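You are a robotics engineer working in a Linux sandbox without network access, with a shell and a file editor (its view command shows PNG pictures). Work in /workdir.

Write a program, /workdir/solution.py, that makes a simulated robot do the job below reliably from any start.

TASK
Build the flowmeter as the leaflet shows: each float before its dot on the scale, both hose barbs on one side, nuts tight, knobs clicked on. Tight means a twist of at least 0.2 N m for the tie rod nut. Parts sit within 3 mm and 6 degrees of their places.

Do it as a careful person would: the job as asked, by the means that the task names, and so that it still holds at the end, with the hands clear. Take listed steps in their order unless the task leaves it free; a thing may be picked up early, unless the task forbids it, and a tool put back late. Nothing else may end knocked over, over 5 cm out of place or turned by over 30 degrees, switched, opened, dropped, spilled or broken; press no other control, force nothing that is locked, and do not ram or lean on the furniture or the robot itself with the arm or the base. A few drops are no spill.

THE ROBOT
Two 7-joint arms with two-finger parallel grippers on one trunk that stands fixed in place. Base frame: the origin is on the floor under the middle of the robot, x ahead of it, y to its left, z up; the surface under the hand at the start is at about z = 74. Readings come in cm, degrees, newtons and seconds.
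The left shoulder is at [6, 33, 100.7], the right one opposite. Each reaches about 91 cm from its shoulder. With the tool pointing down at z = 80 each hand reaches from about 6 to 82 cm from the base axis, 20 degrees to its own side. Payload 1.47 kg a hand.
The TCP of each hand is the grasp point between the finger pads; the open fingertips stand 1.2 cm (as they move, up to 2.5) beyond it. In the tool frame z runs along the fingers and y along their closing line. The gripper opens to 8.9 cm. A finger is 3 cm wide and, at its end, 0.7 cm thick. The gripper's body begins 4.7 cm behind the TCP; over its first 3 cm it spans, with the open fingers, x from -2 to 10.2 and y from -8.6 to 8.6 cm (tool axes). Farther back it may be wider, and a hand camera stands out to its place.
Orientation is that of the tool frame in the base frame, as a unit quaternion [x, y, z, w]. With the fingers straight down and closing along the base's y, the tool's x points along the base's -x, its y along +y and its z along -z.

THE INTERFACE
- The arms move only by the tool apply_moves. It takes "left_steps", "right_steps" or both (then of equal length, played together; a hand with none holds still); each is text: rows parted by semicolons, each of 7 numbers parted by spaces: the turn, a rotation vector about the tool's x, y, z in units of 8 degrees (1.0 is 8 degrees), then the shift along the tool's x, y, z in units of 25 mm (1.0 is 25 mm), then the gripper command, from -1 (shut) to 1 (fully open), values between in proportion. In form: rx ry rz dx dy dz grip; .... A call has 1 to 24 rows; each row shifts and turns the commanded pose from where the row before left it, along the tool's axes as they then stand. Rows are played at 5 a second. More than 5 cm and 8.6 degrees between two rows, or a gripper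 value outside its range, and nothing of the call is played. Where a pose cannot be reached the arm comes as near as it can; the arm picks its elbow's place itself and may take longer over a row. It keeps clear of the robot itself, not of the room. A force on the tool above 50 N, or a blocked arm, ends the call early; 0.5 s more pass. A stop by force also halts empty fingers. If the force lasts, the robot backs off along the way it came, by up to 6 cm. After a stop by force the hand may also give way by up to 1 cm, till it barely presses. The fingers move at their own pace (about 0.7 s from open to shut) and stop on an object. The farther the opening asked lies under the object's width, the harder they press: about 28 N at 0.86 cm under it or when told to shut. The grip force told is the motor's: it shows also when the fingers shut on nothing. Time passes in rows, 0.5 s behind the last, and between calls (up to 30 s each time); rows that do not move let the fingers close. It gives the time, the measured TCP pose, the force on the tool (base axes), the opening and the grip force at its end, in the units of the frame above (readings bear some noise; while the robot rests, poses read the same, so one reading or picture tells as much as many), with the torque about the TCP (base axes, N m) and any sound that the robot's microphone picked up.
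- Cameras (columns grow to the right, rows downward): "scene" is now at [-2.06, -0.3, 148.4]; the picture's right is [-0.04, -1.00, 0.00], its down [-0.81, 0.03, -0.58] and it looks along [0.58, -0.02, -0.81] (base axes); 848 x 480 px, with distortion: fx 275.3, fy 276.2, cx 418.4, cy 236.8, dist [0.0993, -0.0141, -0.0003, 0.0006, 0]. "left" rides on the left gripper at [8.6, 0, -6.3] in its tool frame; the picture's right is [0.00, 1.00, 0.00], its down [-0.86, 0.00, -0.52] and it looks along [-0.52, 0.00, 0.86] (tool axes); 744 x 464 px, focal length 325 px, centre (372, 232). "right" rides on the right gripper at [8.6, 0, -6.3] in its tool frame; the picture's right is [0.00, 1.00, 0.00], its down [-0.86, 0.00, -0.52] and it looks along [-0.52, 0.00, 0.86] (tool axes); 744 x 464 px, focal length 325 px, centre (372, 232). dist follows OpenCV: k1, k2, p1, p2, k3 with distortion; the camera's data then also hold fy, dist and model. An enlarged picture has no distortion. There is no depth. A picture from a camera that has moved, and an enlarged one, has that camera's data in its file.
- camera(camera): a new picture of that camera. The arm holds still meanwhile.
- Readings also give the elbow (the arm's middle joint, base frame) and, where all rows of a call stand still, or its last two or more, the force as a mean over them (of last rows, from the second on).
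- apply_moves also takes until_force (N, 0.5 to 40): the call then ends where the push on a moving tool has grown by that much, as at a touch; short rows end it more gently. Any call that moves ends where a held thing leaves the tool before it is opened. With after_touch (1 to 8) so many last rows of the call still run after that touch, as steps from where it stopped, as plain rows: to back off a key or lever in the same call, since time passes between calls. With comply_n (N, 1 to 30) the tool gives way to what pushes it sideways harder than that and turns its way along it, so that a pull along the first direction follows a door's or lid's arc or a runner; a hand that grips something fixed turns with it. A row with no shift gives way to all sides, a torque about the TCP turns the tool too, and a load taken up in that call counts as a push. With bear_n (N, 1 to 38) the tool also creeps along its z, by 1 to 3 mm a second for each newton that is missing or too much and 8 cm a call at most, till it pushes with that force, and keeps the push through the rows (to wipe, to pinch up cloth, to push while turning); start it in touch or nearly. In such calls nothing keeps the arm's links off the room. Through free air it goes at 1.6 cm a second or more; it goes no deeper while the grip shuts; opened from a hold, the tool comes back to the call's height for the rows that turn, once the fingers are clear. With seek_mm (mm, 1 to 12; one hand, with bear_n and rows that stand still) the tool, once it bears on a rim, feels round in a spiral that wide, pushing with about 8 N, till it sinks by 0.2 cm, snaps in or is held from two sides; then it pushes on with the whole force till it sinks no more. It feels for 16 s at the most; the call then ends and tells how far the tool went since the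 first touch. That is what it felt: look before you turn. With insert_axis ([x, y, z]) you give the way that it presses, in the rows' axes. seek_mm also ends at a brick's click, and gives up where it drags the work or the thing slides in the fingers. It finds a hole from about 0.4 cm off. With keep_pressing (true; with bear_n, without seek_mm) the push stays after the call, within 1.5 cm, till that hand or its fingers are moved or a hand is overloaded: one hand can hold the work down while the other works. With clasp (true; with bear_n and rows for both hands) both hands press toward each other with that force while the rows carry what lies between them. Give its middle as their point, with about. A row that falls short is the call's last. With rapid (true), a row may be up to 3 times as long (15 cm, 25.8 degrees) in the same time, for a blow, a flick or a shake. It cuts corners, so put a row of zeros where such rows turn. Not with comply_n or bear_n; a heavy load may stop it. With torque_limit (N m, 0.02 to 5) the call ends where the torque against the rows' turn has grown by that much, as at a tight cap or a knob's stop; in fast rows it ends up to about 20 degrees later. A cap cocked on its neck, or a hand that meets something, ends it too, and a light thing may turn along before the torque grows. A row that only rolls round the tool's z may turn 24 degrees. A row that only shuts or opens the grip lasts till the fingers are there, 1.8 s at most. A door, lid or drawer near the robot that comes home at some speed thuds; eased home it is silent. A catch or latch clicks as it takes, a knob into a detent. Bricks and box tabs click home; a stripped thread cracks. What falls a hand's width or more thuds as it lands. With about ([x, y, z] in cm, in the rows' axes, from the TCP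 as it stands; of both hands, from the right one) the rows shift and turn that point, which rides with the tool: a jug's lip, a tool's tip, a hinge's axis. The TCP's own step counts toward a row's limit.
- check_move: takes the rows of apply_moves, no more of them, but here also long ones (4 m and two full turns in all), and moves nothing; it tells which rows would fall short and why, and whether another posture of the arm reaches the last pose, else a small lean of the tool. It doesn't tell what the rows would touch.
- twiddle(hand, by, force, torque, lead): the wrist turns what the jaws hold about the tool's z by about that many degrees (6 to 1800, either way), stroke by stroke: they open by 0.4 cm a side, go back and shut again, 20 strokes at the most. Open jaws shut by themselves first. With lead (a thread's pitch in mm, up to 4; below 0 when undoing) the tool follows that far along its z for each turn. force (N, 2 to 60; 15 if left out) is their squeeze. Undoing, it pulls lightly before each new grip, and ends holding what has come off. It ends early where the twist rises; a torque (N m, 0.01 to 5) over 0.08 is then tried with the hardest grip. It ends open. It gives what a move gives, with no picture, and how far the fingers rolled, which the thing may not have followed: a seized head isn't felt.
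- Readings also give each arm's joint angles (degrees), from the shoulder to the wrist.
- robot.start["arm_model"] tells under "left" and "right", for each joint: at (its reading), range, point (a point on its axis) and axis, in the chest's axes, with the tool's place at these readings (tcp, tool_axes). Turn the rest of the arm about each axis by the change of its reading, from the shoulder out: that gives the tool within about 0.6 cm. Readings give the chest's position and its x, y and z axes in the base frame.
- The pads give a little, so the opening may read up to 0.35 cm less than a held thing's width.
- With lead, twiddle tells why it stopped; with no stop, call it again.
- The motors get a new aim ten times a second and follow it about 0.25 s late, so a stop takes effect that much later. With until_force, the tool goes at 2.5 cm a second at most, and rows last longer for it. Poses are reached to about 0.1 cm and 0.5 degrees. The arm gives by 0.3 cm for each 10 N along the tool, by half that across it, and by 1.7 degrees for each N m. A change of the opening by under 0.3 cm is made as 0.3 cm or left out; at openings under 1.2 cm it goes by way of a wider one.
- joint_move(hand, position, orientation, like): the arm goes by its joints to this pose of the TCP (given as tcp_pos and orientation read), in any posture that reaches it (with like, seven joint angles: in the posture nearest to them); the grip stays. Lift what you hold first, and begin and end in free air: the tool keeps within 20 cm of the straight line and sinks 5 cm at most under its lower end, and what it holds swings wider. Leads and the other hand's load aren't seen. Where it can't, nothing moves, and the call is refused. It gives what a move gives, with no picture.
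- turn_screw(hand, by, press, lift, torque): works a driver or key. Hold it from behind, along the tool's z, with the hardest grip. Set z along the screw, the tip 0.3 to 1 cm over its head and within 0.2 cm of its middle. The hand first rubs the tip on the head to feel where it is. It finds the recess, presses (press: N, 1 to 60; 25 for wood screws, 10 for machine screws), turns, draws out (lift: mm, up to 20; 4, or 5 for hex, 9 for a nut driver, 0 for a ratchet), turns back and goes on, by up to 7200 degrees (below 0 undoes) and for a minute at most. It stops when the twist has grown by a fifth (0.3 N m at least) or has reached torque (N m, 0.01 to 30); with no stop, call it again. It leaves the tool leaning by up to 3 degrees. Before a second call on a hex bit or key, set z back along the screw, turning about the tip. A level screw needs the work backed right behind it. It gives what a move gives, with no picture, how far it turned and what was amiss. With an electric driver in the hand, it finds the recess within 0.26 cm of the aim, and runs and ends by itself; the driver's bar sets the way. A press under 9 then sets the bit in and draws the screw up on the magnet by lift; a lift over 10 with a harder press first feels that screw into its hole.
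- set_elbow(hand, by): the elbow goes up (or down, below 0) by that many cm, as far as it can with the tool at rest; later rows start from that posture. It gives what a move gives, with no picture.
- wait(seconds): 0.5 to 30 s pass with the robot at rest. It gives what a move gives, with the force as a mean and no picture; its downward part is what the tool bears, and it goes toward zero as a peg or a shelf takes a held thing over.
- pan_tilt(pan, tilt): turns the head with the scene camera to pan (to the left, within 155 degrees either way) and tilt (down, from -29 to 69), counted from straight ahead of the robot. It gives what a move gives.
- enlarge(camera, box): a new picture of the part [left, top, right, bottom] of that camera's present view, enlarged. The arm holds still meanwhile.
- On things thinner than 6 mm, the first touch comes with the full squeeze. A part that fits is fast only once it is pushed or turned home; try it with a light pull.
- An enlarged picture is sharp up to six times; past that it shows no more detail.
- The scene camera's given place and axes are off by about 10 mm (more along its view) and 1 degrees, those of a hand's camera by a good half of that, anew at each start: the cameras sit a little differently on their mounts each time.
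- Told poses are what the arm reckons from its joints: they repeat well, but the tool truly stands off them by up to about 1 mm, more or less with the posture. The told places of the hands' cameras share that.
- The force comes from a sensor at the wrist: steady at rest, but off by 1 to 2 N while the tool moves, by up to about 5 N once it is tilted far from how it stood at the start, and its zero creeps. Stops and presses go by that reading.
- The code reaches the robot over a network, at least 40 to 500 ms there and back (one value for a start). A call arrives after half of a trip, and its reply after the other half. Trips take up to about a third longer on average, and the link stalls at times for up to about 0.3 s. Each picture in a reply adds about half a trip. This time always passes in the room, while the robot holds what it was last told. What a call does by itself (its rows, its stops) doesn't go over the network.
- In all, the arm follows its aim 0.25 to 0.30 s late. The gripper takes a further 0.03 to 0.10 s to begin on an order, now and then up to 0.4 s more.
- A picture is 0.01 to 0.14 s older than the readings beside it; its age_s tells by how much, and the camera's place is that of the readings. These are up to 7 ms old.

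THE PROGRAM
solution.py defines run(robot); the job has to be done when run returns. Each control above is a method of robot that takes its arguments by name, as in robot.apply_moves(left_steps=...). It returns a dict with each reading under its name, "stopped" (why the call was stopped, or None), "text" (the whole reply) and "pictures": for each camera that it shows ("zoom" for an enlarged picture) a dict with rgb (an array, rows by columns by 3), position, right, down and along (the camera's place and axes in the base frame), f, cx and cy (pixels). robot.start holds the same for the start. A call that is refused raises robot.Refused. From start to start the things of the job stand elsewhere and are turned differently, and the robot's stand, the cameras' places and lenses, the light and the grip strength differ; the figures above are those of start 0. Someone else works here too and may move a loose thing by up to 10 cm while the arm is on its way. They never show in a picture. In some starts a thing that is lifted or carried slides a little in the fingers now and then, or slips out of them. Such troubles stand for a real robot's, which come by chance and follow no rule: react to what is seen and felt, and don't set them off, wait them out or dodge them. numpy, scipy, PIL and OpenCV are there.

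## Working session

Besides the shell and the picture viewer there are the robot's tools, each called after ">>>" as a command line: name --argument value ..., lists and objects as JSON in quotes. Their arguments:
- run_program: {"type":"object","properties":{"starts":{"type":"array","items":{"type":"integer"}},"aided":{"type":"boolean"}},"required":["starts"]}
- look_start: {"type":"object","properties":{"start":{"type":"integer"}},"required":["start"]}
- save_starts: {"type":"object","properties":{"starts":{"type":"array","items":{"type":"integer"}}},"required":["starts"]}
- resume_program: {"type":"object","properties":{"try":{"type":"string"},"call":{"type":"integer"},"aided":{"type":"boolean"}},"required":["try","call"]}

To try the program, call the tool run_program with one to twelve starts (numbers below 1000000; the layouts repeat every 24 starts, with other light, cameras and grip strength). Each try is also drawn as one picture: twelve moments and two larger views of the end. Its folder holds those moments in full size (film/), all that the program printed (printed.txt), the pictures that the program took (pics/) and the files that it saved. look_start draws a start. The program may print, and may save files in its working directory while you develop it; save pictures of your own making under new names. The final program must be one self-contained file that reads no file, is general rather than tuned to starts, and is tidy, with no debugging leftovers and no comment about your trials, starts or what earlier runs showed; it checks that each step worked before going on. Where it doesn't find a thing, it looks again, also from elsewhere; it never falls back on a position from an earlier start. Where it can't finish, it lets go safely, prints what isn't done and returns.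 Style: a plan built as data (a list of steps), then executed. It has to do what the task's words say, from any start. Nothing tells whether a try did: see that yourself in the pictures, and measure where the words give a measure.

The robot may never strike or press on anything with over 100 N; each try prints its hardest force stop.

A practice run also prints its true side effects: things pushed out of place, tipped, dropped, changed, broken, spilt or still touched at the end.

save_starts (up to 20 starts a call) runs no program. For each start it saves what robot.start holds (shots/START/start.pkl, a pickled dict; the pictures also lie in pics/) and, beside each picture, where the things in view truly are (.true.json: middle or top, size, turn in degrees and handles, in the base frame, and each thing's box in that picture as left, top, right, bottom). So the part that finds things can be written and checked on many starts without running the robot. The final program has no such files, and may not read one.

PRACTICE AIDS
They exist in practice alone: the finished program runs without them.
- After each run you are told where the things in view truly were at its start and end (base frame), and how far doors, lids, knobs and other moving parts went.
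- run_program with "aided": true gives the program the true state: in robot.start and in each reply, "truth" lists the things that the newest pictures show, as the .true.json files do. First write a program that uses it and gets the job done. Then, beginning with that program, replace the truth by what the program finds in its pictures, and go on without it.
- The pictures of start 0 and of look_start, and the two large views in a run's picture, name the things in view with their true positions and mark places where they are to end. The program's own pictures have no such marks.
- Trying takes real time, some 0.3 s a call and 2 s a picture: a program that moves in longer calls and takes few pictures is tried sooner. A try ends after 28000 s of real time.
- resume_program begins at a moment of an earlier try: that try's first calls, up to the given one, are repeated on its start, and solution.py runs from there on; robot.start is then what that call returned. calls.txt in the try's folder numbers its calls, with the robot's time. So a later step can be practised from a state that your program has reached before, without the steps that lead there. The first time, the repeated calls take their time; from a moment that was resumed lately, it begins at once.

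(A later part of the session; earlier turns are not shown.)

```bash
cd /workdir && cat src/09_skills.py
```

```text
# ---------------------------------------------------------------- taking, placing and fastening

SEARCH = ((0, 0), (0.12, 0), (-0.12, 0), (0, 0.12), (0, -0.12), (0.24, 0), (-0.24, 0))
NUT_PITCH_MM, NUT_TORQUE_NM = 1.25, 0.3
PLATE_TILT, PLATE_PLAY = 8.0, 1.3
KNOB_PRESS = 34.0


class Handler(Cell):
    """Takes things up and puts them down. Whatever goes wrong raises Setback."""

    def fetch(self, things, *planners):
        """Takes one of the things after a close look, by the first planner that finds a transfer. Gives that."""
        def choose(things):
            for planner in planners:
                if transfers := list(filter(None, map(planner, things))):
                    return min(transfers, key=lambda transfer: transfer.cost)
            if kind.round or things[0].fallen:
                self.drag_out(things[0])
            raise Setback(f"there was no way to take the {kind.name} as it lay")

        kind, shunned = things[0].kind, len(self.planner.shunned)
        transfer = choose(things)
        for _ in range(4):
            arm, self.watch = transfer.arm, transfer.thing.middle
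            self.planner.shunned.append(transfer.pick)
            self.travel(arm, shift(z=LOOK_HEIGHT) @ transfer.pick, kind.opening)
            thing = self.inspect(arm, transfer.thing)
            del self.planner.shunned[shunned:]
            if thing.kind is not kind:
                raise Setback(f"what seemed a {kind.name} is a {thing.kind.name}")
            transfer = choose([thing])
            log("plan", transfer)  # DEV
            distance, angle = apart(arm.aim, shift(z=LOOK_HEIGHT) @ transfer.pick)
            if transfer.arm is arm and distance < 2.5 and angle < 17:
                self.grasp(transfer)
                return transfer
        raise Setback(f"no hold on the {kind.name} is settled on")

    def drag(self, thing, stroke):
        """Bears on a thing with the fingertips and drags it. It has then to be found anew."""
        arm = stroke.arm
        log("drag", thing.kind.name, arm.side, stroke.opening, stroke.start, stroke.motions[-1] @ stroke.start)  # DEV
        self.planner.shunned.append(stroke.start)
        self.travel(arm, shift(z=2.5) @ stroke.start, stroke.opening)
        thing.pose = stroke.motions[-1] @ thing.pose
        self.bench.forget(thing)
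        self.watch = thing.middle
        if arm.feel(shift(z=-0.8) @ stroke.start, 3, 0.2):
            arm.play(arm.rows_along([motion @ arm.aim for motion in stroke.motions], 0.3),
                     bear_n=3 if thing.kind.round else 6)
            arm.aim, arm.opening = arm.pose, arm.opening + 0.5
        arm.back_off()

    def drag_out(self, thing):
        """Rolls the block upright, or drags a part that cannot be taken toward open ground."""
        thing.lost = True
        on_its_side = thing.kind is BLOCK and stance_of(thing.pose)
        stroke = on_its_side and self.planner.rolling(thing) or self.planner.dragging(thing)
        if not stroke:
            raise Setback(f"there is no way to get at the {thing.kind.name}")
        self.drag(thing, stroke)

    def move_aside(self, thing, toward, ground):
        """Takes a thing off the ground that is to be kept free."""
        transfer = self.fetch([thing], partial(self.planner.clearing, toward=toward, keep_out=ground))
        self.set_down(transfer.arm, transfer.goal)

    def slide_out(self, plate, goal):
        """Slides a plate that lies flat to the table's edge, stroke by stroke, until its top stands over."""
        plate.pose = laid(plate, spot_of(plate))
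        brink, shape = self.planner.brink(plate, goal), plate.kind.shape
        edge = self.bench.edge_at(brink[:3, 3])
        view = self.look_at(self.planner.nearest_arm(edge[:3, 3]), carry(edge, 6 * Z), lambda ways: ways @ edge[:3, 0] < 0)
        self.bench.note_small(view)
        brink = frame(self.bench.note_rim(view.behind(placed(self.bench.things)), edge) * edge[:3, 0]) @ brink
        log("brink", brink, edge)  # DEV
        for _ in range(12):
            if max(np.divide(apart(spot_of(plate), brink), (0.7, 7))) < 1:
                return
            way = self.planner.slide_way(plate, brink)
            ground = carry(way[::3], SQUARE).reshape(-1, 3)
            swept = Relief(carry(way[::3], 0.75 * SQUARE + Z).reshape(-1, 3), 0.9)
            if things := [thing for thing in self.bench.things if not thing.on and thing.kind in (*SMALL, BLOCK)
                          and swept.at(carry(thing.pose, thing.kind.shape.cloud)).max() > TABLE]:
                self.move_aside(things[0], plate.middle, ground)
                continue
            stroke = self.planner.sliding(plate, way)
            if not stroke:
                self.drag_out(plate)
                break
            self.drag(plate, stroke)
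            self.travel(stroke.arm, shift(z=8) @ stroke.arm.aim)
            view = stroke.arm.look().behind(placed(self.bench.near(plate.middle)))
            found = fit([view], shape, plate.pose, (2.5, 2.5, 0, 0, 0, 15), pivot=spot_of(plate))
            log("slid", found, inverse(spot_of(plate)) @ spot_of(replace(plate, pose=found.pose)), told(self, plate.kind))  # DEV
            if found.support < 0.5:
                break
            plate = self.bench.add_fallen(plate.kind, found.pose)
        raise Setback(f"the {plate.kind.name} has not come to the table's edge")

    def close_on(self, arm, pose, kind, vias=()):
        """Comes to a pose, straight down or through the vias, and shuts the fingers on a thing of that kind."""
        self.planner.shunned.append(pose)
        opening, vias = arm.opening, vias or [shift(z=arm.perch - pose[2, 3] - 1) @ pose]
        arm.follow(vias[:1], step=1.5)
        if any(arm.feel(via, 6, 0.4) for via in (*vias[1:], pose)):
            raise Setback(f"the fingers met something on their way to the {kind.name}")
        arm.settle(pose, fingertip(kind.width) * Z)
        arm.grip(0.0)
        log("grip", kind.name, arm.width, arm.read("gripper_force"), arm.read("force"))  # DEV
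        if not arm.holds(kind):
            arm.grip(opening)
            raise Setback(f"the fingers did not close on the {kind.name}")

    def grasp(self, transfer):
        arm, kind, vias = transfer.arm, transfer.thing.kind, ()
        if kind in PLATES and transfer.thing.fallen:
            arm.opening, vias = scoop(transfer.thing, transfer.pick)
        elif self.planner.space(transfer.thing).at_work(transfer.pick, kind.opening) < 0.4:
            arm.grip(kind.release)
        if kind is not TUBE or transfer.thing.fallen:
            self.bench.forget(transfer.thing)
        self.close_on(arm, transfer.pick, kind, vias)
        origin = (inverse(arm.pose) @ transfer.pick @ transfer.hold)[:3, 3] * (1, 0, 1)
        arm.load, arm.tries = Thing(kind, frame(origin, transfer.hold[:3, :3])), 0
        self.bench.forget(transfer.thing)
        stopped = arm.feel(shift(z=LOOK_HEIGHT if transfer.thing.on else 2.0) @ arm.aim, 15, 0.5)
        self.check_load(arm)
        if stopped:
            self.let_go(arm).on = transfer.thing.on
            raise Setback(f"the {kind.name} does not come away")

    def check_load(self, arm):
        if not arm.holds(arm.load.kind):
            raise Setback(f"the {arm.load.kind.name} has slipped out of the fingers")

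    def measure_hold(self, arm, views):
        """Finds how the load sits in the fingers, where it may have slid down. A rubber cup is squashed there."""
        kind, rigid = arm.load.kind, arm.pose @ arm.load.pose
        squash = np.diag([1, (arm.width + 0.03) / (2 * CUP.shape.high[1]), 1, 1]) if kind is CUP else np.eye(4)
        views = [view.behind(placed(thing for thing in self.bench.things if thing.kind is BASE or thing.seat))
                 for view in views]
        pivot = frame(carry(arm.pose, (fingertip(kind.width) - 0.7) * Z), rigid[:3, :3])

        def search(sunk, along, up, angle, tries):
            found = fit(views, kind.shape, shift(z=-sunk) @ rigid @ squash, (along, 0, up, 0, angle, 0),
                        (0, 0.05, 0, 0.7, 0, 0.3 * (not kind.round)), pivot, tries)
            log("hold", kind.name, found, inverse(rigid @ squash) @ found.pose)  # DEV
            return found

        best = prefer(search(0, 0.3, 0.3, 4, 3), search(0.5, 0.6, 1.0, 8, 6), 0.03)
        if best.support < 0.65:
            best = prefer(best, search(0, 1.0, 1.2, 20, 6), 0.03)
        if best.support < 0.35:
            raise Setback(f"the {kind.name} does not show in the fingers")
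        arm.load.pose = inverse(arm.pose) @ best.pose @ inverse(squash)

    def find_mouth(self, base, seat, view):
        """Where the mouth of the cup or tube at a seat is."""
        taker = next(thing for thing in self.bench.riders(base)
                     if thing.kind is seat.into and thing.seat and thing.seat.place[0] == seat.place[0])
        found = fit([view.behind(self.neighbours(taker))], taker.kind.shape, taker.pose, (0.3, 0.3, 0, 0, 0, 0))
        log("mouth", taker.kind.name, found, inverse(taker.pose) @ found.pose)  # DEV
        if found.support < 0.35:
            raise Setback(f"the {taker.kind.name} does not show in its place")
        return carry(found.pose, taker.kind.shape.high[2] * Z)

    def take_aim(self, arm, goal, target):
        """Holds the load just above its target and measures both. Gives the target as corrected."""
        kind, across = arm.load.kind, target[:3, 1]
        aside = 4.0 * (kind is BLOCK and goal.seat is not None)
        sideways = aside * across * np.sign(across @ (arm.chain.shoulder - target[:3, 3]))
        self.travel(arm, frame(sideways + goal.hover * Z) @ target @ inverse(arm.load.pose))
        self.check_load(arm)
        near_end = 0 if kind.round else (kind.shape.high[0] - 1) * np.sign(arm.load.pose[0, 0])
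        views = [arm.look(), arm.look(carry(arm.pose @ arm.load.pose, near_end * X) - sideways / 2, 7 + aside)]
        if kind not in PLATES:
            self.measure_hold(arm, views)
        if goal.seat:
            base, views = self.bench.one(BASE), [view.behind(arm.held()) for view in views]
            on_base = inverse(base.pose) @ target
            self.refit(base, views)
            target = base.pose @ on_base
            if goal.seat.into in (CUP, TUBE):
                target[:2, 3] = self.find_mouth(base, goal.seat, views[1])[:2]
        return target

    def lead_in(self, arm, goal, target):
        """Starts a plate in its slot, corner first, however it has slid or swung in the fingers. Tells if it did.

        The corner feels for the deck beside the slot, dips into the slot and feels for its end. That tells how the
        plate hangs, so that it can be turned level.
        """
        plate = arm.load
        end = np.sign(carry(inverse(plate.pose), fingertip(0) * Z)[0])
        to_corner = shift(end * plate.kind.shape.high[0])
        slot_end = target @ shift(z=goal.entry) @ to_corner

        def corner():
            return (inverse(slot_end) @ arm.pose @ plate.pose @ to_corner)[:3, 3]

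        def hold_corner(aside, height):
            tilted = slot_end @ shift(-end * PLATE_PLAY, aside, height) @ turn(Y, end * PLATE_TILT)
            arm.settle(tilted @ inverse(plate.pose @ to_corner), (plate.pose @ to_corner)[:3, 3])

        hold_corner(0.55 * np.sign(goal.seat.place[1]), 1.8)
        if not arm.feel(shift(z=-3.0) @ arm.aim, 3, 0.13):
            raise Setback(f"the {plate.kind.name} does not touch the base where it should")
        log("  square", corner(), arm.read("force"))  # DEV
        plate.pose = inverse(arm.pose) @ shift(z=-corner()[2]) @ arm.pose @ plate.pose
        arm.rise(0.5)
        hold_corner(0, 0.4)
        if arm.feel(shift(z=-0.9) @ arm.aim, 3, 0.12):
            log("  lead-in stopped", corner())  # DEV
            return False
        if not arm.feel(frame(2.2 * PLATE_PLAY * end * slot_end[:3, 0]) @ arm.aim, 2.5, 0.12):
            log("  lead-in found no end", corner())  # DEV
            return False
        log("  lead-in", corner(), end, arm.read("force"), arm.read("moment"))  # DEV
        beyond, _, depth = corner()
        swung = np.degrees((beyond - 0.1 * end) / plate.kind.shape.high[2])
        pivot = slot_end @ shift(z=depth)
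        if arm.feel(pivot @ turn(Y, -end * PLATE_TILT - swung) @ inverse(pivot) @ arm.aim, 4, 0.15):
            log("  levelling stopped", corner())  # DEV
            return False
        plate.pose = inverse(arm.pose) @ shift(z=pivot[2, 3] - (arm.pose @ plate.pose)[2, 3]) @ arm.pose @ plate.pose
        return True

    def insert(self, arm, goal, target):
        """Feels the load down to the target, giving way where it wedges. Tells whether it got there."""
        tool = target @ inverse(arm.load.pose)
        if np.linalg.norm((tool - arm.aim)[:2, 3]) > 0.6:
            arm.follow([shift(z=goal.hover) @ tool], step=1.5)
        at_rest = arm.read("force")
        if arm.load.kind not in PLATES or not goal.seat:
            arm.settle(shift(z=goal.entry + 0.45) @ tool, arm.load.pose[:3, 3])
        elif not self.lead_in(arm, goal, target):
            return False
        tip = arm.load.pose[:3, 3]
        height = carry(arm.pose, tip)[2] - target[2, 3]
        for _ in range(4):
            arm.feel(shift(z=-height - 0.3 * goal.firm) @ arm.aim, goal.push, 0.12)
            self.check_load(arm)
            height, push = carry(arm.pose, tip)[2] - target[2, 3], (arm.read("force") - at_rest) * (1, 1, 0)
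            log("  felt", carry(arm.pose, tip) - target[:3, 3], arm.read("force") - at_rest)  # DEV
            if height < goal.slack or height > goal.entry - 0.3 or np.linalg.norm(push) < 1:
                break
            arm.play([frame(0.07 * unit(push)) @ arm.aim])
        return height < goal.slack

    def deliver(self, arm, goal):
        """Lowers the load into its place at a goal, and keeps hold of it. Gives the pose that it was aimed at."""
        place = self.planner.placing(arm, goal)
        if place is None:
            raise Setback(f"there is no way to bring the {arm.load.kind.name} to its place")
        self.planner.shunned.append(place)
        target, self.watch = place @ arm.load.pose, place[:3, 3]
        for along, across in SEARCH:
            target = self.take_aim(arm, goal, target)
            if self.insert(arm, goal, frame(along * np.cross(place[:3, 1], Z) + across * place[:3, 1]) @ target):
                return target
            arm.back_off()
        raise Setback(f"the {arm.load.kind.name} does not go in")

    def let_go(self, arm):
        """Opens the fingers and lifts them clear. Gives the thing as it is thought to stand."""
        thing = Thing(arm.load.kind, arm.pose @ arm.load.pose)
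        arm.load = None
        self.bench.things.append(thing)
        arm.grip(thing.kind.release)
        arm.rise(3.0)
        return thing

    def set_down(self, arm, halt):
        self.deliver(arm, halt)
        thing = self.let_go(arm)
        thing.pose = shift(z=TABLE - carry(thing.pose, thing.kind.shape.cloud)[:, 2].min()) @ thing.pose

    def put_away(self, arm):
        """Sets the load down on a free spot, the way up that it is held."""
        held = Thing(arm.load.kind, arm.pose @ arm.load.pose)
        upright = frame(rotation=arm.load.pose[:3, :3])
        for halt in self.planner.halts(held, stance_of(FINGERS_DOWN @ upright), [arm]):
            if self.planner.placing(arm, halt) is not None:
                return self.set_down(arm, halt)
        raise Setback(f"there is no room to put down the {held.kind.name}")

    def recover(self):
        """Gets the hands clear after a setback, and looks for whatever has gone missing."""
        slipped = None
        for arm in self.arms:
            if arm.load and not arm.holds(arm.load.kind):
                self.bench.last[arm.load.kind] = arm.pose @ arm.load.pose
                slipped, arm.load, self.watch = arm.load.kind, None, arm.pose[:3, 3]
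            arm.back_off()
        for kind in STOCK:
            if kind is slipped or not self.accounted_for(kind):
                self.search(kind)
        for arm in self.carriers():
            if arm.tries != 1 and arm.load.kind not in PLATES:
                self.put_away(arm)

    def give_up(self):
        """Frees the hands and parks them, as far as that can be done."""
        for arm in self.arms:
            with suppress(Setback):
                arm.back_off()
                if arm.load and arm.holds(arm.load.kind):
                    self.put_away(arm)
            with suppress(Setback):
                if arm.load:
                    arm.feel(shift(z=TABLE - arm.aim[2, 3]) @ arm.aim, 3, 0.4)
                    self.let_go(arm)
                self.park(arm)


class Builder(Handler):
    """The skills that the plan's steps name. Each one checks its work and raises Setback if it has failed."""

    def look_round(self):
        """Calibrates the hands' cameras and finds the things of the job."""
        views = [arm.calibrate() for arm in self.arms if arm.mount is MOUNT]
        self.survey(lambda _: all(map(self.accounted_for, STOCK)) and self.bench.dots, views=views)
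        self.need(BASE)

    def draw_near(self):
        """Draws the base within easy reach by its tie rods, first moving aside whatever is in the way."""
        for _ in range(14):
            base, = self.need(BASE)
            course = self.planner.course(base)
            if course is None:
                break
            if course.in_the_way:
                self.move_aside(course.in_the_way[0], base.middle, course.ground)
            else:
                self.tow(base, course)

    def tow(self, base, course):
        arm, rod, on_base, self.watch = course.arm, course.rod * X, inverse(base.pose) @ course.grip, base.middle
        log("tow", course.rod, course.bearing, course.length, arm.side, lean_of(course.grip))  # DEV
        self.travel(arm, shift(z=ROD_LOOK_HEIGHT) @ course.grip, ROD.opening)
        self.refit(base, [arm.look()])
        self.close_on(arm, base.pose @ on_base, ROD)
        start = arm.pose
        way = carry(base.pose @ tow(course.rod, course.bearing, course.length), rod) - carry(base.pose, rod)
        try:
            stopped = arm.feel(frame(way) @ arm.aim, 25, 0.45)
        finally:
            self.bench.move(base, base.pose @ tow(course.rod, course.bearing, apart(start, arm.pose)[0]))
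            arm.grip(ROD.release)
        arm.back_off()
        self.refit(base, [arm.look()], (0.8, 0.8, 0, 0, 0, 20), base.pose @ frame(rod))
        if stopped:
            raise Setback("the base met something on its way")

    def place(self, seat):
        """Puts a part into its seat, fetching it unless a hand still holds it. Gives the arm and the part's aim."""
        for _ in range(5):
            base, = self.need(BASE)
            goal = seat_goal(seat, base.pose)
            for arm in self.carriers():
                arm.tries += 1
                return arm, self.deliver(arm, goal)
            things = self.need(seat.kind)
            if lies_flat(things[0]) and not self.planner.transfer(things[0], goal):
                self.slide_out(things[0], goal)
                continue
            transfer = self.fetch([thing for thing in things if thing.on is base] or things,
                                  partial(self.planner.transfer, goal=goal), partial(self.planner.detour, goal=goal))
            if transfer.goal is not goal:
                self.set_down(transfer.arm, transfer.goal)
        raise Setback(f"the {seat.kind.name} does not come to stand as it should")

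    def book(self, thing, seat):
        """Notes a part as built in."""
        base = self.bench.one(BASE)
        spin = heading_of(base.pose[:3, :3].T @ thing.pose[:3, 0]) if thing.kind.round else 0
        thing.pose, thing.on, thing.seat, thing.fallen = base.pose @ flat(*seat.place, spin), base, seat, False

    def sight_part(self, arm, thing):
        """Looks for a part at its seat. Tells whether it is in it, and gives its pose if it shows elsewhere nearby."""
        kind, seated = thing.kind, thing.pose
        middle = carry(seated, (kind.shape.middle if kind in FLOATS else kind.shape.high)[2] * Z)
        view = arm.look(middle, 7) if kind.round else arm.look()
        if kind in FLOATS:
            share = (view.lookup(view.picture.classify(1.5), carry(seated, kind.shape.cloud)) == kind.colour).mean()
            log("float", share)  # DEV
            return share > 0.2, None
        view, yaw = view.behind(self.neighbours(thing)), 0.5 * (not kind.round)
        best = fit([view], kind.shape, seated, (0.15, 0.15, 0.15, 0, 0, 0), (0, 0, 0, 1.5, 1.5, yaw), seated)
        log("verify", kind.name, best, inverse(seated) @ best.pose)  # DEV
        if best.support < 0.7:
            best = prefer(best, fit([view], kind.shape, seated @ shift(z=0.7), (0.6, 0.6, 0.8, 6, 6, 0),
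                                    (0, 0, 0, 0, 0, yaw), seated, 5), 0.15)
            log("wide", kind.name, best, inverse(seated) @ best.pose)  # DEV
        if best.support < 0.55:
            return False, None
        distance, angle = apart(seated, best.pose)
        return distance < 0.35 and angle < 5, best.pose

    def check_seat(self, thing):
        """As sight_part, but from other sides too if need be."""
        (base,), seat, found = self.need(BASE), thing.seat, None
        arm = min(self.arms, key=lambda arm: np.linalg.norm(arm.pose[:3, 3] - thing.middle))
        top = carry(base.pose, (*seat.place[:2], max(seat.mouth, seat.place[2] + thing.kind.shape.high[2])))
        facing = (lambda ways: np.abs(ways @ base.pose[:3, 1]) > 0.33) if thing.kind in PLATES else None
        for look in range(3):
            if look or facing or np.linalg.norm(arm.pose[:3, 3] - top) > 9:
                self.refit(base, [self.look_at(arm, top, facing)])
            sits, pose = self.sight_part(arm, thing)
            if sits:
                return True, pose
            found = found if pose is None else pose
        return False, found

    def confirm(self, seat):
        """Checks that a part sits in its seat. If not, it counts as loose again."""
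        thing = self.bench.occupant(seat)
        sits, pose = self.check_seat(thing)
        if sits:
            return
        if pose is not None:
            thing.pose, thing.seat = pose, None
            raise Setback(f"the {thing.kind.name} does not sit right")
        self.bench.forget(thing)
        found = self.search(thing.kind, limit=4)
        if found is None:
            print(f"The {thing.kind.name} was felt to go in, but it does not show clearly.")
            self.bench.things.append(thing)
        elif np.linalg.norm(found.middle - thing.middle) < 0.35 and angle_between(found.pose[:3, 2], Z) < 5:
            self.book(found, seat)
        else:
            raise Setback(f"the {thing.kind.name} has fallen off")

    def install(self, seat):
        arm, _ = self.place(seat)
        self.book(self.let_go(arm), seat)

    def drop_float(self, seat):
        """Installs the float that has the colour of the scale's dot behind that tube."""
        if not self.survey(lambda _: self.bench.dots, self.need(SCALE)[0].middle):
            raise Setback("the dots on the scale cannot be read")
        seat = replace(seat, kind=self.bench.dots[seat.place[0]])
        if not self.accounted_for(seat.kind):
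            fallen_in = Thing(seat.kind, np.eye(4))
            self.book(fallen_in, seat)
            if self.check_seat(fallen_in)[0]:
                self.bench.things.append(fallen_in)
                return
        self.install(seat)

    def screw_on(self, seat):
        """Starts a nut on its rod, centres the hand on the rod, and turns until the twist has risen."""
        arm, target = self.place(seat)
        nut, arm.load, stopped = arm.load, None, None
        log("nut hold", nut.pose)  # DEV
        for angle in (240, 1440, 1440, 1440, 1440, 1440):
            stopped = self.link.call("twiddle", hand=arm.side, by=angle, force=20, torque=NUT_TORQUE_NM,
                                     lead=NUT_PITCH_MM)["stopped"]
            arm.aim, arm.opening = arm.pose, arm.width
            log("twiddle", extra(self.link.readings), (arm.pose @ nut.pose - target)[:3, 3], arm.pose[:2, 3] - target[:2, 3])  # DEV
            if stopped or (arm.pose @ nut.pose)[2, 3] < target[2, 3] - seat.drop - 0.5:
                break
            arm.follow([flat(*target[:2, 3], arm.aim[2, 3], heading_of(arm.aim[:3, 0])) @ turn(X, 180)])
        arm.load = nut
        thing = self.let_go(arm)
        if "twist" not in (stopped or ""):
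            self.bench.forget(thing)
            raise Setback("the nut has not become tight")
        self.book(thing, seat)

    def click_on(self, seat):
        """Sets a knob on its stem and presses it with the shut fingers until it is heard to snap on."""
        self.link.sounds = ""
        arm, target = self.place(seat)
        thing = self.let_go(arm)
        thing.on = self.bench.one(BASE)
        on_top = frame(carry(target, KNOB.shape.high[2] * Z), arm.aim[:3, :3]) @ shift(z=-fingertip(0))
        arm.grip(0.0)
        arm.follow([shift(z=0.8) @ on_top], step=1.0)
        at_rest = arm.read("force")
        arm.feel(shift(z=-1.2) @ on_top, 6, 0.12)
        for _ in range(14):
            push = arm.read("force") - at_rest
            log("press", self.link.sounds, arm.pose[:3, 3] - on_top[:3, 3], push)  # DEV
            if self.link.clicked() or push[2] > KNOB_PRESS or arm.play([shift(*0.03 * push[:2], -0.3) @ arm.aim]):
                break
        arm.follow([shift(z=2.0) @ on_top], step=1.0)
        arm.grip(KNOB.release)
        if not self.link.clicked():
            raise Setback("the knob has not clicked on")
        self.book(thing, seat)

    def stand_back(self):
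        for arm in self.arms:
            self.park(arm)
```

```bash
cd /workdir && cat src/10_plan.py && cat src/04_finding.py
```

```text
# ---------------------------------------------------------------- the plan

@dataclass
class Step:
    name: str
    skill: callable
    seat: Seat = None


ATTEMPTS = 12
PLAN = [
    Step("look round", Builder.look_round),
    Step("base within reach", Builder.draw_near),
    *(Step(f"seal cup {n}", Builder.install, Seat(CUP, (x, 0, FLOOR), DECK, DECK, drop=0.35, firm=False))
      for n, x in enumerate(COLUMNS, 1)),
    *(Step(f"flow tube {n}", Builder.install, Seat(TUBE, (x, 0, 2.6), 4.5, 4.5, into=CUP, lean=40))
      for n, x in enumerate(COLUMNS, 1)),
    *(Step(f"float {n}", Builder.drop_float, Seat(None, (x, 0, 5.2), 13.1, 13.1, 0.85, TUBE, 7.3, firm=False, push=5))
      for n, x in enumerate(COLUMNS, 1)),
    *(Step(f"float stop {n}", Builder.install, Seat(STOP, (x, 0, 12.4), 13.1, 13.1, 0.45, TUBE))
      for n, x in enumerate(COLUMNS, 1)),
    Step("tube guard", Builder.install, Seat(GUARD, (0, -SLOT, FLOOR), DECK, DECK, lean=50, push=4)),
    Step("scale plate", Builder.install, Seat(SCALE, (0, SLOT, FLOOR), DECK, DECK, lean=50, push=4)),
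    Step("valve block", Builder.install, Seat(BLOCK, (0, 0, SHOULDER), ROD_TOP, SHOULDER, lean=40, push=6)),
    *(Step(f"nut {n}", Builder.screw_on, Seat(NUT, (x, 0, 15.7), ROD_TOP, ROD_TOP, drop=0.7, lean=1, push=4))
      for n, x in enumerate(RODS, 1)),
    *(Step(f"knob {n}", Builder.click_on, Seat(KNOB, (x, 0, 16.15), 17.1, 16.5, into=BLOCK, drop=0.35, lean=1))
      for n, x in enumerate(COLUMNS, 1)),
    Step("stand back", Builder.stand_back),
]


def carry_out(builder, step):
    """Does a step, and begins it anew after each setback. Tells whether it is done."""
    builder.planner.shunned = []
    mark(builder, step)  # DEV
    for attempt in range(ATTEMPTS):
        try:
            if attempt:
                builder.recover()
            if step.seat is None:
                step.skill(builder)
                return True
            if not builder.bench.occupant(step.seat):
                step.skill(builder, step.seat)
            builder.confirm(step.seat)
            return True
        except Setback as setback:
            print(f"{step.name}: {setback}")
    return False


def run(robot):
    builder = Builder(robot)
    steps = begin(builder, PLAN)  # DEV
    for number, step in enumerate(steps):
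        if not carry_out(builder, step):
            builder.give_up()
            print("Not done:", ", ".join(step.name for step in PLAN[number:]))
            return
    print("The flowmeter is built.")


# ---------------------------------------------------------------- finding things

CELL = 0.75
GROUND_SHAPE = (220, 320)
GROUND = grid(CELL * np.arange(GROUND_SHAPE[0]) - 35, CELL * np.arange(GROUND_SHAPE[1]) - 120, [TABLE])
FLAT_DOUBT = np.array([1.0, 1.0, 0, 0, 0, 3.0])


def placed(things):
    return [(thing.kind.shape, thing.pose) for thing in things]


class Relief:
    """A map of the height of the highest of some points within a margin."""
    STEP = CELL / 3

    def __init__(self, cloud, margin):
        self.heights = np.full(3 * np.array(GROUND_SHAPE), TABLE, np.float32)
        np.maximum.at(self.heights, self.cells(cloud), cloud[:, 2])
        self.heights = cv2.dilate(self.heights, disc(2 * margin / self.STEP))

    def cells(self, points):
        return tuple(np.clip((points[..., k] - GROUND[0, k]) / self.STEP + 0.5, 0, size - 1).astype(int)
                     for k, size in enumerate(self.heights.shape))

    def at(self, points):
        return self.heights[self.cells(points)]

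    def lift(self, poses, points):
        """How far each pose must rise to bring all of the points that ride with it above the map."""
        points = carry(poses, points)
        return (self.at(points) - points[..., 2]).max(1)


def likely_poses(views, kind, cells, count):
    """Poses on the given cells of the ground at which the colours best suit a large thing."""
    headings = np.arange(0, 360 / len(kind.headings), 6)
    scores = np.ones((len(headings), len(cells)))
    for points, colours in kind.patches:
        heights, layer = np.unique(points[:, 2], return_inverse=True)
        seen = np.array([[view.lookup(view.colours, GROUND + height * Z) for height in heights] for view in views])
        shares = ((((seen & colours) > 0).sum(0) + 0.12) / ((seen > 0).sum(0) + 0.3)).astype(np.float32)
        for score, heading in zip(scores, headings):
            steps = np.round(carry(turn(Z, heading), points) / CELL).astype(int)
            offsets = layer * len(GROUND) + steps[:, 0] * GROUND_SHAPE[1] + steps[:, 1]
            score *= np.take(shares, cells + offsets[:, None], mode="clip").mean(0)
    poses = []
    for _ in range(count):
        way, cell = np.unravel_index(np.argmax(scores), scores.shape)
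        poses.append(flat(*GROUND[cells[cell]], headings[way]))
        near = np.linalg.norm(GROUND[cells] - GROUND[cells[cell]], axis=1) < 2.5
        scores[np.ix_(np.abs(wrap(headings - headings[way])) < 20, near)] = 0
    return poses


def showing(views, kind, pose):
    """In how many of the views, in shares, a thing shows the colour that tells which way round it stands."""
    points, colours = kind.tell
    return sum(((view.lookup(view.picture.colours, carry(pose, points)) & colours) > 0).mean() for view in views)


def without_glare(colours):
    """The colours, with the white patches that shine on brass counted as gold."""
    count, labels = cv2.connectedComponents((colours == WHITE).astype(np.uint8))
    grown = cv2.dilate(labels.astype(np.float32), np.ones((9, 9))).astype(int)
    ring = (grown > 0) & (labels == 0)
    gold = (colours == GOLD) * (1 + 5 * binary_fill_holes(labels))
    golden = np.bincount(grown[ring], gold[ring], count) / (np.bincount(grown[ring], minlength=count) + 1)
    return np.where(golden[labels] > 0.3, GOLD, colours).astype(np.uint8)


def blobs(view):
    """The small round parts that stand out from the table, each as (thing standing upright, pixels of its hull)."""
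    found, colours = [], without_glare(view.colours)
    grain = int(max(1, 0.12 * view.scale(view.at_height(view.size / 2, TABLE))))
    for colour in (GREEN, BLUE, RED, GOLD, NEUTRAL):
        mask = cv2.morphologyEx(((colours & colour) > 0).astype(np.uint8), cv2.MORPH_OPEN, disc(2), iterations=grain)
        for contour in cv2.findContours(mask, cv2.RETR_EXTERNAL, cv2.CHAIN_APPROX_SIMPLE)[0]:
            hull = cv2.convexHull(contour)
            moments = cv2.moments(hull)
            if moments["m00"] < 10:
                continue
            pixel = np.array([moments["m10"], moments["m01"]]) / moments["m00"]
            brightness = view.picture.tint[cv2.fillConvexPoly(np.zeros_like(mask), hull, 1) > 0, 2].mean()
            hue = colour if colour != NEUTRAL else WHITE if brightness > view.picture.table[2] - 0.25 else DARK
            things = [Thing(kind, frame(view.at_height(pixel, TABLE + kind.shape.middle[2]) - kind.shape.middle))
                      for kind in SMALL if kind.colour == hue]
            area = moments["m00"] + cv2.arcLength(hull, True) / 2
            misfits = [np.log(area / cv2.contourArea(cv2.convexHull(view.project(
                carry(thing.pose, thing.kind.shape.hulls[0])).astype(np.float32)))) for thing in things]
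            best = int(np.argmin(np.abs(misfits)))
            thing, scale = things[best], view.scale(things[best].middle)
            if not -0.9 < misfits[best] < 0.9 or scale < 3.5:
                continue
            rim = np.vstack([segment(a, b, 2)[0] for a, b in zip(hull[:, 0], np.roll(hull[:, 0], 1, 0))])
            ring = view.at_height(rim + unit(rim - pixel) * (2 + 0.6 * scale), TABLE)
            sharp = view.nearest_edges(rim, unit(rim - pixel), 3)[1].mean()
            if (view.lookup(view.colours, ring) == TAN).mean() > 0.55 and sharp > 0.35:
                found.append((thing, hull))
                blank = pixel + (hull[:, 0] - pixel) * 1.2 + unit(hull[:, 0] - pixel) * 2
                cv2.fillConvexPoly(colours, np.round(blank).astype(np.int32), 0)
    return found


def resting(kind, stance, x, y, heading=0.0):
    """The pose of a round part that stands (0), lies (90) or stands on its head (180) with its middle over x, y."""
    height = kind.shape.high[0] if stance == 90 else kind.shape.middle[2]
    return flat(x, y, TABLE + height, heading) @ turn(Y, stance) @ frame(-kind.shape.middle)


def stance_of(pose):
    return 90 * round(angle_between(pose[:3, 2], Z) / 90)


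def examine(view, thing, hull):
    """Which part a blob in a close view is, and how it rests. Gives the kind and the fit, or two Nones."""
    blob = cv2.fillConvexPoly(np.zeros(view.size[::-1], np.uint8), hull, 1) > 0
    pixel, results = view.project(thing.middle), []

    def overlap(kind, pose):
        covered = view.silhouette([(kind.shape, pose)])
        return (covered & blob).sum() / (covered | blob).sum()

    for kind in (kind for kind in SMALL if kind.colour == thing.kind.colour):
        for stance, odds in ((0, 0.03), (180, 0.0), (90, -0.03)):
            spot = view.at_height(pixel, carry(resting(kind, stance, 0, 0), kind.shape.middle)[2])[:2]
            guesses = [resting(kind, stance, *spot, heading) for heading in range(0, 360 if stance == 90 else 1, 20)]
            guess = max(guesses, key=lambda pose: overlap(kind, pose))
            if overlap(kind, guess) < 0.35:
                continue
            pivot = frame(carry(guess, kind.shape.middle))
            for flip in (0, 180) if stance == 90 else (0,):
                start = pivot @ turn(Z, flip) @ inverse(pivot) @ guess
                found = fit([view], kind.shape, start, (0.6, 0.6, 0, 0, 0, 16 * (stance == 90)),
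                            (0, 0, 0.08, 0, 0, 0), pivot, tries=2)
                results.append((found.merit + 0.4 * overlap(kind, found.pose) + odds, kind, found))
    return max(results, key=lambda result: result[0], default=(0, None, None))[1:]


def tinted(view, colour, scale, decoys):
    """The pixels of that colour that no decoy covers. Dark ones are those that are darker than their surroundings."""
    picture = view.picture
    mask = without_glare(picture.classify(1.4 if colour == BLUE else 1.0)) == colour
    if colour == DARK:
        hollow = cv2.morphologyEx(picture.tint[..., 2].copy(), cv2.MORPH_BLACKHAT, np.ones((int(3.2 * scale),) * 2))
        mask = (picture.colours & NEUTRAL > 0) & (hollow > 0.4)
    mask = (mask & ~view.silhouette(view.screens + decoys, round(0.25 * scale))).astype(np.uint8)
    return cv2.morphologyEx(mask, cv2.MORPH_OPEN, disc(1.3 * scale)) if colour == DARK else mask


def crossing(views, colour, decoys, points):
    """The one of the points at which all the views show that colour, or None."""
    sure = np.ones(len(points))
    for view in views:
        scale = np.median(view.scale(points))
        sure *= view.lookup(cv2.GaussianBlur(tinted(view, colour, scale, decoys).astype(np.float32), (0, 0),
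                                             0.7 * scale), points)
    log("crossing", sure.max() ** (1 / len(views)), points[np.argmax(sure)])  # DEV
    return points[np.argmax(sure)] if sure.max() > 0.04 ** len(views) else None


def tumbles(step):
    """Turns that point the z axis every way, about that many degrees apart."""
    return np.array([turn(Z, heading) @ turn(Y, tilt) for tilt in spaced(0, 180, step)
                     for heading in spaced(0, 360, step / (np.sin(np.radians(tilt)) + 1e-3))[1:]])


def fit_fallen(views, kind, point):
    """The pose of a round part that has its beacon near the point and may lie any way."""
    shape, step = kind.shape, 23 if kind.colour else 5

    def foot(poses):
        return carry(poses, shape.cloud)[..., 2].min(-1) - TABLE

    def anyhow(guess):
        found = fit(views, shape, guess, (0.25, 0.25, 0.25, 0.6 * step, 0.6 * step, 0), tries=1)
        return replace(found, support=found.support - max(0, -foot(found.pose) - 0.1))

    def on_table(guess):
        stance, middle = stance_of(guess), carry(guess, shape.middle)
        guess = resting(kind, stance, *middle[:2], heading_of(guess[:3, 2]))
        found = fit(views, shape, guess, (0.6, 0.6, 0, 0, 0, 10 * (stance == 90)), (0, 0, 0.08, 0, 0, 0),
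                    frame(carry(guess, shape.middle)), tries=2)
        return replace(found, support=found.support + 0.05)

    poses = frame(point) @ tumbles(step) @ shift(z=-kind.beacon[1])
    if kind.tell:
        poses = poses[foot(poses) > min(-1.2, foot(poses).max() - 0.1)]
        band = np.array([[showing(views, kind, pose @ shift(z=z)) for z in (-1.3, 0, 1.3)] for pose in poses])
        poses = poses[np.argsort(band @ (0.5, -1, 0.5))[:120]]
    motions = nudges(grid(*[spaced(-0.6, 0.6, 0.3)] * 3, [0], [0], [0]))
    scores = np.array([sum(edge_scores(view, shape, pose, motions, round(0.15 * view.scale(point))) for view in views)
                       for pose in poses])
    guesses = [poses[index] @ motions[np.argmax(scores[index])] for index in np.argsort(-scores.max(1))[:7]]
    fits = sorted(map(anyhow, guesses), key=lambda found: -found.support)[:2]
    fits += [anyhow(found.pose @ shift(z=shape.high[2]) @ turn(X, 180)) for found in fits]
    fits += [on_table(found.pose) for found in fits if foot(found.pose) < 0.7]
    log("fallen", kind.name, *[(round(f.support, 2), round(angle_between(f.pose[:3, 2], Z))) for f in fits])  # DEV
    best = max(fits, key=lambda found: found.merit)
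    axis, tilt = best.pose[:3, 2], angle_between(best.pose[:3, 2], Z)
    tilt = 180 * round(tilt / 180) if abs(tilt - 90) > 90 - 0.3 * step else tilt
    middle = flat(*carry(best.pose, shape.middle), heading_of(axis))
    return replace(best, pose=middle @ turn(Y, tilt) @ frame(-shape.middle))


def straight_edges(view, near):
    """The straight edges that a view shows around a point, each as the rays to its two ends."""
    ends = view.picture.lines
    middles = view.at_height(ends.mean(1), TABLE + 4)
    keep = ((np.linalg.norm(ends[:, 0] - ends[:, 1], axis=1) > 2.2 * view.scale(middles))
            & (np.linalg.norm((middles - near)[:, :2], axis=1) < 25) & (view.lookup(view.colours, middles) > 0))
    return view.at_height(ends[keep], TABLE) - view.eye


def edges_in_space(views, near):
    """The straight edges that two of the views agree on, each as its two ends."""
    def meeting(eye, rays, other_eye, normals):
        return eye + rays * ((normals @ (other_eye - eye))[:, None] / np.einsum("nij,nj->ni", rays, normals))[..., None]

    found = []
    for (eye, rays), (other_eye, others) in combinations([(view.eye, straight_edges(view, near)) for view in views], 2):
        normals, other_normals = (unit(np.cross(pairs[:, 0], pairs[:, 1])) for pairs in (rays, others))
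        a, b = np.nonzero(np.abs(normals @ other_normals.T) < 0.99)
        ends = np.stack([meeting(eye, rays[a], other_eye, other_normals[b]),
                         meeting(other_eye, others[b], eye, normals[a])], axis=1)
        way = unit(ends[:, 0, 1] - ends[:, 0, 0])
< truncated lines 292-313 >
...ongest and clearest of the straight edges around a point that are not part of a known shape."""
    edges = edges_in_space(views, near)
    edges = edges[known.distance(edges).max(1) > 0.6]
    lengths = np.linalg.norm(edges[:, 0] - edges[:, 1], axis=1)
    return edges[np.argsort(-line_scores(views, edges) ** 3 * lengths)[:70]]


def landings(shape, last):
    """Where the bottom edge of a plate or block may land if it falls straight from a pose."""
    edge = carry(last, grid((-1, 1), [0], [0]) * shape.solids[0].high) * (1, 1, 0)
    across = unit(np.cross(edge[1] - edge[0], Z))
    return edge + (grid(spaced(-4, 4, 0.4), TABLE + np.array([0, 0.6, 1.15, DECK - 0.7, DECK])) @ [across, Z])[:, None]


def tumbled_poses(views, kind, edges, near, known):
    """Poses that lay an edge of a plate or block along one of the edges, the likeliest first."""
    box, scored = kind.shape.solids[0], []
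    corners = grid(*zip(box.low, box.high))
    outline = np.array([corners[[a, a | bit]] for a in range(8) for bit in (1, 2, 4) if not a & bit])
    outline = outline[np.linalg.norm(outline[:, 0] - outline[:, 1], axis=1) > 1].reshape(-1, 3)
    for start, end in edges:
        spare = abs(box.high[0] - np.linalg.norm(end - start) / 2) + 0.3
        along = flat(*(start + end) / 2, heading_of(end - start)) @ turn(Y, angle_between(end - start, Z) - 90)
        poses = along @ nudges(grid(spaced(-spare, spare, 0.4), [0], [0], range(-180, 180, 4), [0], [0]))
        poses = np.concatenate([poses @ turn(Z, flip) @ frame(-box.low * (0, 1, 1)) for flip in (0, 180)])
        poses = poses[carry(poses, corners)[..., 2].min(1) > TABLE - 0.7]
        if len(poses):
            scores = line_scores(views, carry(poses, outline).reshape(len(poses), -1, 2, 3)).mean(1)
            scores -= 0.005 * np.linalg.norm((carry(poses, [kind.shape.middle])[:, 0] - near)[:, :2], axis=1)
            scored.append((scores.max(), poses[np.argmax(scores)]))
    middles = [np.zeros(3)]
    for _, pose in sorted(scored, key=lambda entry: -entry[0]):
        cloud = carry(pose, kind.shape.cloud)
        gap = min(known.distance(cloud).min(), cloud[:, 2].min() - TABLE)
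        if abs(gap) < 1 and np.linalg.norm(middles - cloud.mean(0), axis=1).min() > 0.8:
            middles.append(cloud.mean(0))
            yield pose


def variants(kind, pose):
    """The poses that put the box of a plate or block in much the same place."""
    box = kind.shape.solids[0]
    middle, size = (box.low + box.high) / 2, box.high - box.low
    return [pose @ frame(middle, rotation) @ frame(-middle) for rotation in Rotation.create_group("O").as_matrix()
            if np.abs(np.abs(rotation) @ size - size).max() < 1]


def fit_tumbled(views, kind, last, bench):
    """The pose of a plate or block that may lie any way near its last pose, among other things. None if none shows.

    Of poses that look alike, the one counts that the thing has come to by the shortest way.
    """
    def refined(guess, tries=1):
        found = fit(clear, kind.shape if kind is BLOCK else SLAB, guess, (0.3, 0.3, 0.3, 3, 2, 2), tries=tries)
        return replace(found, support=found.support * min(1, 1.25 * cover(found.pose)))

    def cover(pose):
        """How much of the table behind a thing in that pose is hidden by something unknown."""
        points, covered = carry(pose, kind.shape.cloud), [np.full(len(kind.shape.cloud) // 3, 0.65)]
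        for view in clear:
            behind = view.at_height(view.project(points), TABLE)
            bare = (view.lookup(view.colours, behind) > 0) & (bench.inland(behind) > 0)
            covered.append(view.lookup(view.picture.chill, behind[bare]) > 0.02)
        taken = any(np.linalg.norm(thing.middle - points.mean(0)) < 1.2 for thing in others if thing.kind in PLATES)
        return np.concatenate(covered).mean() * (not taken)

    def likelihood(found):
        facing = [view for view in views if kind.tell and carry(inverse(found.pose), view.eye)[1] < -3 or kind is BLOCK]
        shown = showing(facing, kind, found.pose) - 0.2 * len(facing) if facing else 0
        swung = angle_between(found.pose[:3, 0], last[:3, 0])
        return found.merit + 0.2 * shown - 0.002 * swung - np.dot(apart(last, found.pose), (0.002, 0.0005))

    near, fits = carry(last, kind.shape.middle), []
    others = bench.near(np.append(near[:2], TABLE))
    known = joined(placed(others))
    clear, wide = ([view.behind(placed(things)) for view in views] for things in (others, bench.loose(LEAFLET)))
    for edges in (landings(kind.shape, last), clearest_edges(clear, near, known), clearest_edges(wide, near, known)):
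        guesses = (pose for pose in tumbled_poses(views, kind, edges, near, known) if cover(pose) > 0.55)
        fits += [refined(guess, 2) for guess in islice(guesses, 3)]
    if not fits:
        return None
    log("tumbled", *[(round(float(f.support), 2), f.tested, round(float(cover(f.pose)), 2), carry(f.pose, kind.shape.middle)) for f in fits])  # DEV
    best = max(fits, key=lambda found: found.merit)
    for _ in range(2):
        best = max(map(refined, variants(kind, refined(best.pose, 4).pose)), key=likelihood)
    return prefer(best, refined(best.pose, 4), 0)


class Bench:
    """What is known of the table and of the things on it."""

    def __init__(self):
        self.things = []
        self.bare = np.zeros(len(GROUND), bool)
        self.rim = np.array([[0, 0, 1e3]])
        self.dots = {}  # for each column, the float that the scale's dot asks for
        self.last = {}  # for each kind, the pose in which one was last lost sight of

    def one(self, kind):
        return next((thing for thing in self.things if thing.kind is kind), None)

    def loose(self, kind):
        return [thing for thing in self.things if thing.kind is kind and not thing.seat
                and not any(other.lost for other in (thing, thing.on) if other)]

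    def count(self, kind):
        return len(self.loose(kind)) + sum(thing.kind is kind for thing in self.things if thing.seat)

    def occupant(self, seat):
        return next((thing for thing in self.things if thing.seat and thing.seat.place == seat.place), None)

    def forget(self, *things):
        self.last.update({thing.kind: thing.pose for thing in things})
        self.things = [thing for thing in self.things if thing not in things]

    def riders(self, thing):
        return [other for other in self.things if other.on is thing]

    def near(self, point):
        return [thing for thing in self.things if np.linalg.norm(thing.middle - point) < 25 + thing.kind.shape.radius]

    def small_at(self, point):
        return [thing for thing in self.things if thing.kind.colour and not thing.on
                and np.linalg.norm(thing.middle - point) < 1.6]

    def whole(self, thing):
        """The shape of a thing together with all that stands on it."""
        return joined([(shape, inverse(thing.pose) @ pose) for shape, pose in placed([thing, *self.riders(thing)])])

    def move(self, thing, pose):
        for rider in self.riders(thing):
            rider.pose = pose @ inverse(thing.pose) @ rider.pose
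        thing.pose, thing.lost = pose, False

    def inland(self, points):
        """How far inside the table's rim each point lies."""
        return -(points[..., :2] @ self.rim[:, :2].T + self.rim[:, 2]).max(-1)

    def edge_at(self, point):
        """The nearest place on the rim, as a level pose whose x points outward."""
        side = self.rim[np.argmax(self.rim @ (*point[:2], 1))]
        return flat(*point[:2], TABLE, heading_of(side)) @ shift(self.inland(point))

    def note_rim(self, view, edge):
        """Corrects the rim from a close view of a place on it. Tells how much farther out it is."""
        across = spaced(-4, 4, 0.1)
        seen = view.lookup(view.colours, carry(edge, grid(across, spaced(-9, 9, 1), [0]))).reshape(len(across), -1)
        usable = (seen > 0).all(0) & (seen[:10] == TAN).all(0) & (seen[-10:] != TAN).all(0)
        if usable.sum() < 4:
            self.update([view])
            raise Setback("the table's edge is not where it seemed")
        beyond = np.median(across[(seen[:, usable] == TAN).sum(0)])
        self.rim[self.rim[:, :2] @ edge[:2, 0] > 0.95, 2] -= beyond
        return beyond

    def cloud(self, without=()):
        return np.vstack([np.zeros((0, 3))] + [carry(thing.pose, thing.kind.shape.cloud)
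                                               for thing in self.things if thing not in without])

    def update(self, views):
        """Takes in wide views of the table as it is now."""
        for view in views:
            self.bare |= (view.lookup(view.colours, GROUND) == TAN) & (view.scale(GROUND) > 3.5)
        solid = cv2.morphologyEx(self.bare.reshape(GROUND_SHAPE).astype(np.uint8), cv2.MORPH_OPEN, np.ones((5, 5)))
        _, labels, stats, _ = cv2.connectedComponentsWithStats(solid)
        if len(stats) < 2:
            return
        self.rim = ConvexHull(GROUND[labels.ravel() == 1 + np.argmax(stats[1:, cv2.CC_STAT_AREA]), :2]).equations
        for kind in LARGE:
            self.locate(kind, views)
        for view in views:
            self.note_small(view)
        if self.loose(SCALE) and not self.dots:
            self.read_scale(self.one(SCALE), views)

    def read_scale(self, scale, views):
        seen = np.array([view.lookup(view.picture.colours, carry(scale.pose, DOTS + offset))
                         for view in views for offset in grid((-0.3, 0, 0.3), [0], (-0.3, 0, 0.3))])
        votes = np.array([(seen == kind.colour).sum(0) for kind in FLOATS])
        if votes.max(0).min() >= 4 and len(set(votes.argmax(0))) == len(FLOATS):
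            self.dots = {x: FLOATS[index] for x, index in zip(COLUMNS, votes.argmax(0))}

    def locate(self, kind, views):
        """Confirms a large thing where it was, or else searches for it."""
        known = self.one(kind)
        if known and known.seat:
            return
        others = [thing for thing in self.things if not thing.kind.colour and not thing.lost
                  and known not in (thing, thing.on or thing)]
        views = [view.behind(placed(others)) for view in views]
        full = [(kind.shape, np.eye(4))] + [(held.shape, pose) for held, pose in kind.holds]
        shape = self.whole(known) if known else joined(full)
        if known and not known.lost:
            found = fit(views, shape, known.pose, FLAT_DOUBT / 2, tries=1)
            if found.support > 0.5 and found.tested > 150:
                self.move(known, found.pose)
            if found.support > 0.4 or found.tested < 150:
                return
            known.lost = True
        fits = []
        for guess in likely_poses(views, kind, np.flatnonzero(self.inland(GROUND) > -3), 3):
            rough = fit(views, shape, guess, 1.5 * FLAT_DOUBT, tries=2)
            fits += [fit(views, shape, rough.pose @ turn(Z, heading), FLAT_DOUBT / 2, tries=1)
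                     for heading in kind.headings[1:] if not kind.tell] + [rough]
            if max(found.support for found in fits) > 0.7:
                break
        found = max(fits, key=lambda found: found.support * min(1, found.tested / 150))
        lead = showing(views, kind, found.pose) - showing(views, kind, found.pose @ turn(Z, 180)) if kind.tell else 1
        log("locate", kind.name, *fits, round(lead, 2))  # DEV
        if found.support < 0.5 or found.tested < 150 or abs(lead) < 0.45:
            return
        pose = found.pose @ turn(Z, 180 * (lead < 0))
        if known:
            self.move(known, pose)
        else:
            thing = Thing(kind, pose)
            self.things += [thing] + [Thing(held, pose @ place, thing) for held, place in kind.holds]

    def decoys(self, kind):
        """What is known and might be taken for a fallen part of that kind, as (shape, pose) pairs."""
        pairs = []
        for thing in self.things:
            solids = thing.kind.shape.solids
            if thing.kind in (BASE, RACK, STAND, BLOCK):
                solids = [solid for solid in solids if not isinstance(solid, Box)]
            doubtful = thing.kind.colour and not thing.seat and self.count(thing.kind) > STOCK[thing.kind]
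            if solids and (thing.kind is kind or not doubtful):
                pairs.append((Shape(solids), thing.pose))
        return pairs

    def suspects(self, view, kind):
        """The points at which a wide view shows patches that may be fallen parts of that kind."""
        scale = view.scale(view.at_height(view.size / 2, TABLE))
        mask = cv2.morphologyEx(tinted(view, kind.beacon[0], scale, self.decoys(kind)), cv2.MORPH_CLOSE, disc(scale / 2))
        _, _, stats, pixels = cv2.connectedComponentsWithStats(mask)
        relief, found = Relief(self.cloud(), 0.5), []
        for area, pixel in zip(stats[1:, cv2.CC_STAT_AREA], pixels[1:]):
            ray = np.array([view.at_height(pixel, height) for height in spaced(TABLE + 19, TABLE, 0.25)])
            point = ray[np.argmax(ray[:, 2] < relief.at(ray) + 1)]
            area /= view.scale(point) ** 2
            if (0.6 if kind.colour else 0.12) < area < 14 and self.inland(point) > 0:
                found.append(point)
        return found

    def add_fallen(self, kind, pose):
        """Notes a fallen part in place of whatever it has been taken for."""
        part = Thing(kind, pose, fallen=True)
        self.things = [thing for thing in self.things if thing.seat or not thing.kind.colour
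                       or kind.shape.distance(carry(inverse(pose), thing.middle)) > 0.4]
        cloud = carry(pose, kind.shape.cloud)
        part.on = next((thing for thing in self.things if thing.kind in LARGE[1:] and not thing.on
                        and thing.kind.shape.distance(carry(inverse(thing.pose), cloud)).min() < 1), None)
        self.things.append(part)
        return part

    def note_small(self, view):
        """Forgets the small parts whose places the view shows bare, and notes those that it shows. Gives its blobs."""
        view = view.behind(placed(thing for thing in self.things if not thing.kind.colour and not thing.lost))
        found = [(thing, hull) for thing, hull in blobs(view) if self.inland(thing.middle) > 0.5]
        for thing in [thing for thing in self.things if thing.kind.colour and not thing.on]:
            core = thing.middle + grid((-0.3, 0, 0.3), (-0.3, 0, 0.3), [0])
            if (view.lookup(view.colours, core) == TAN).all() and view.scale(thing.middle) > 3.5:
                self.forget(thing)
        noted = []
        for thing, hull in found:
            same = self.small_at(thing.middle)
            if not (same and same[0].kind.colour == thing.kind.colour
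                    and (same[0].lost or np.linalg.norm(same[0].middle - thing.middle) < 0.6)):
                self.forget(*same)
                self.things.append(thing)
                same = [thing]
            noted.append((same[0], hull))
        return noted
```

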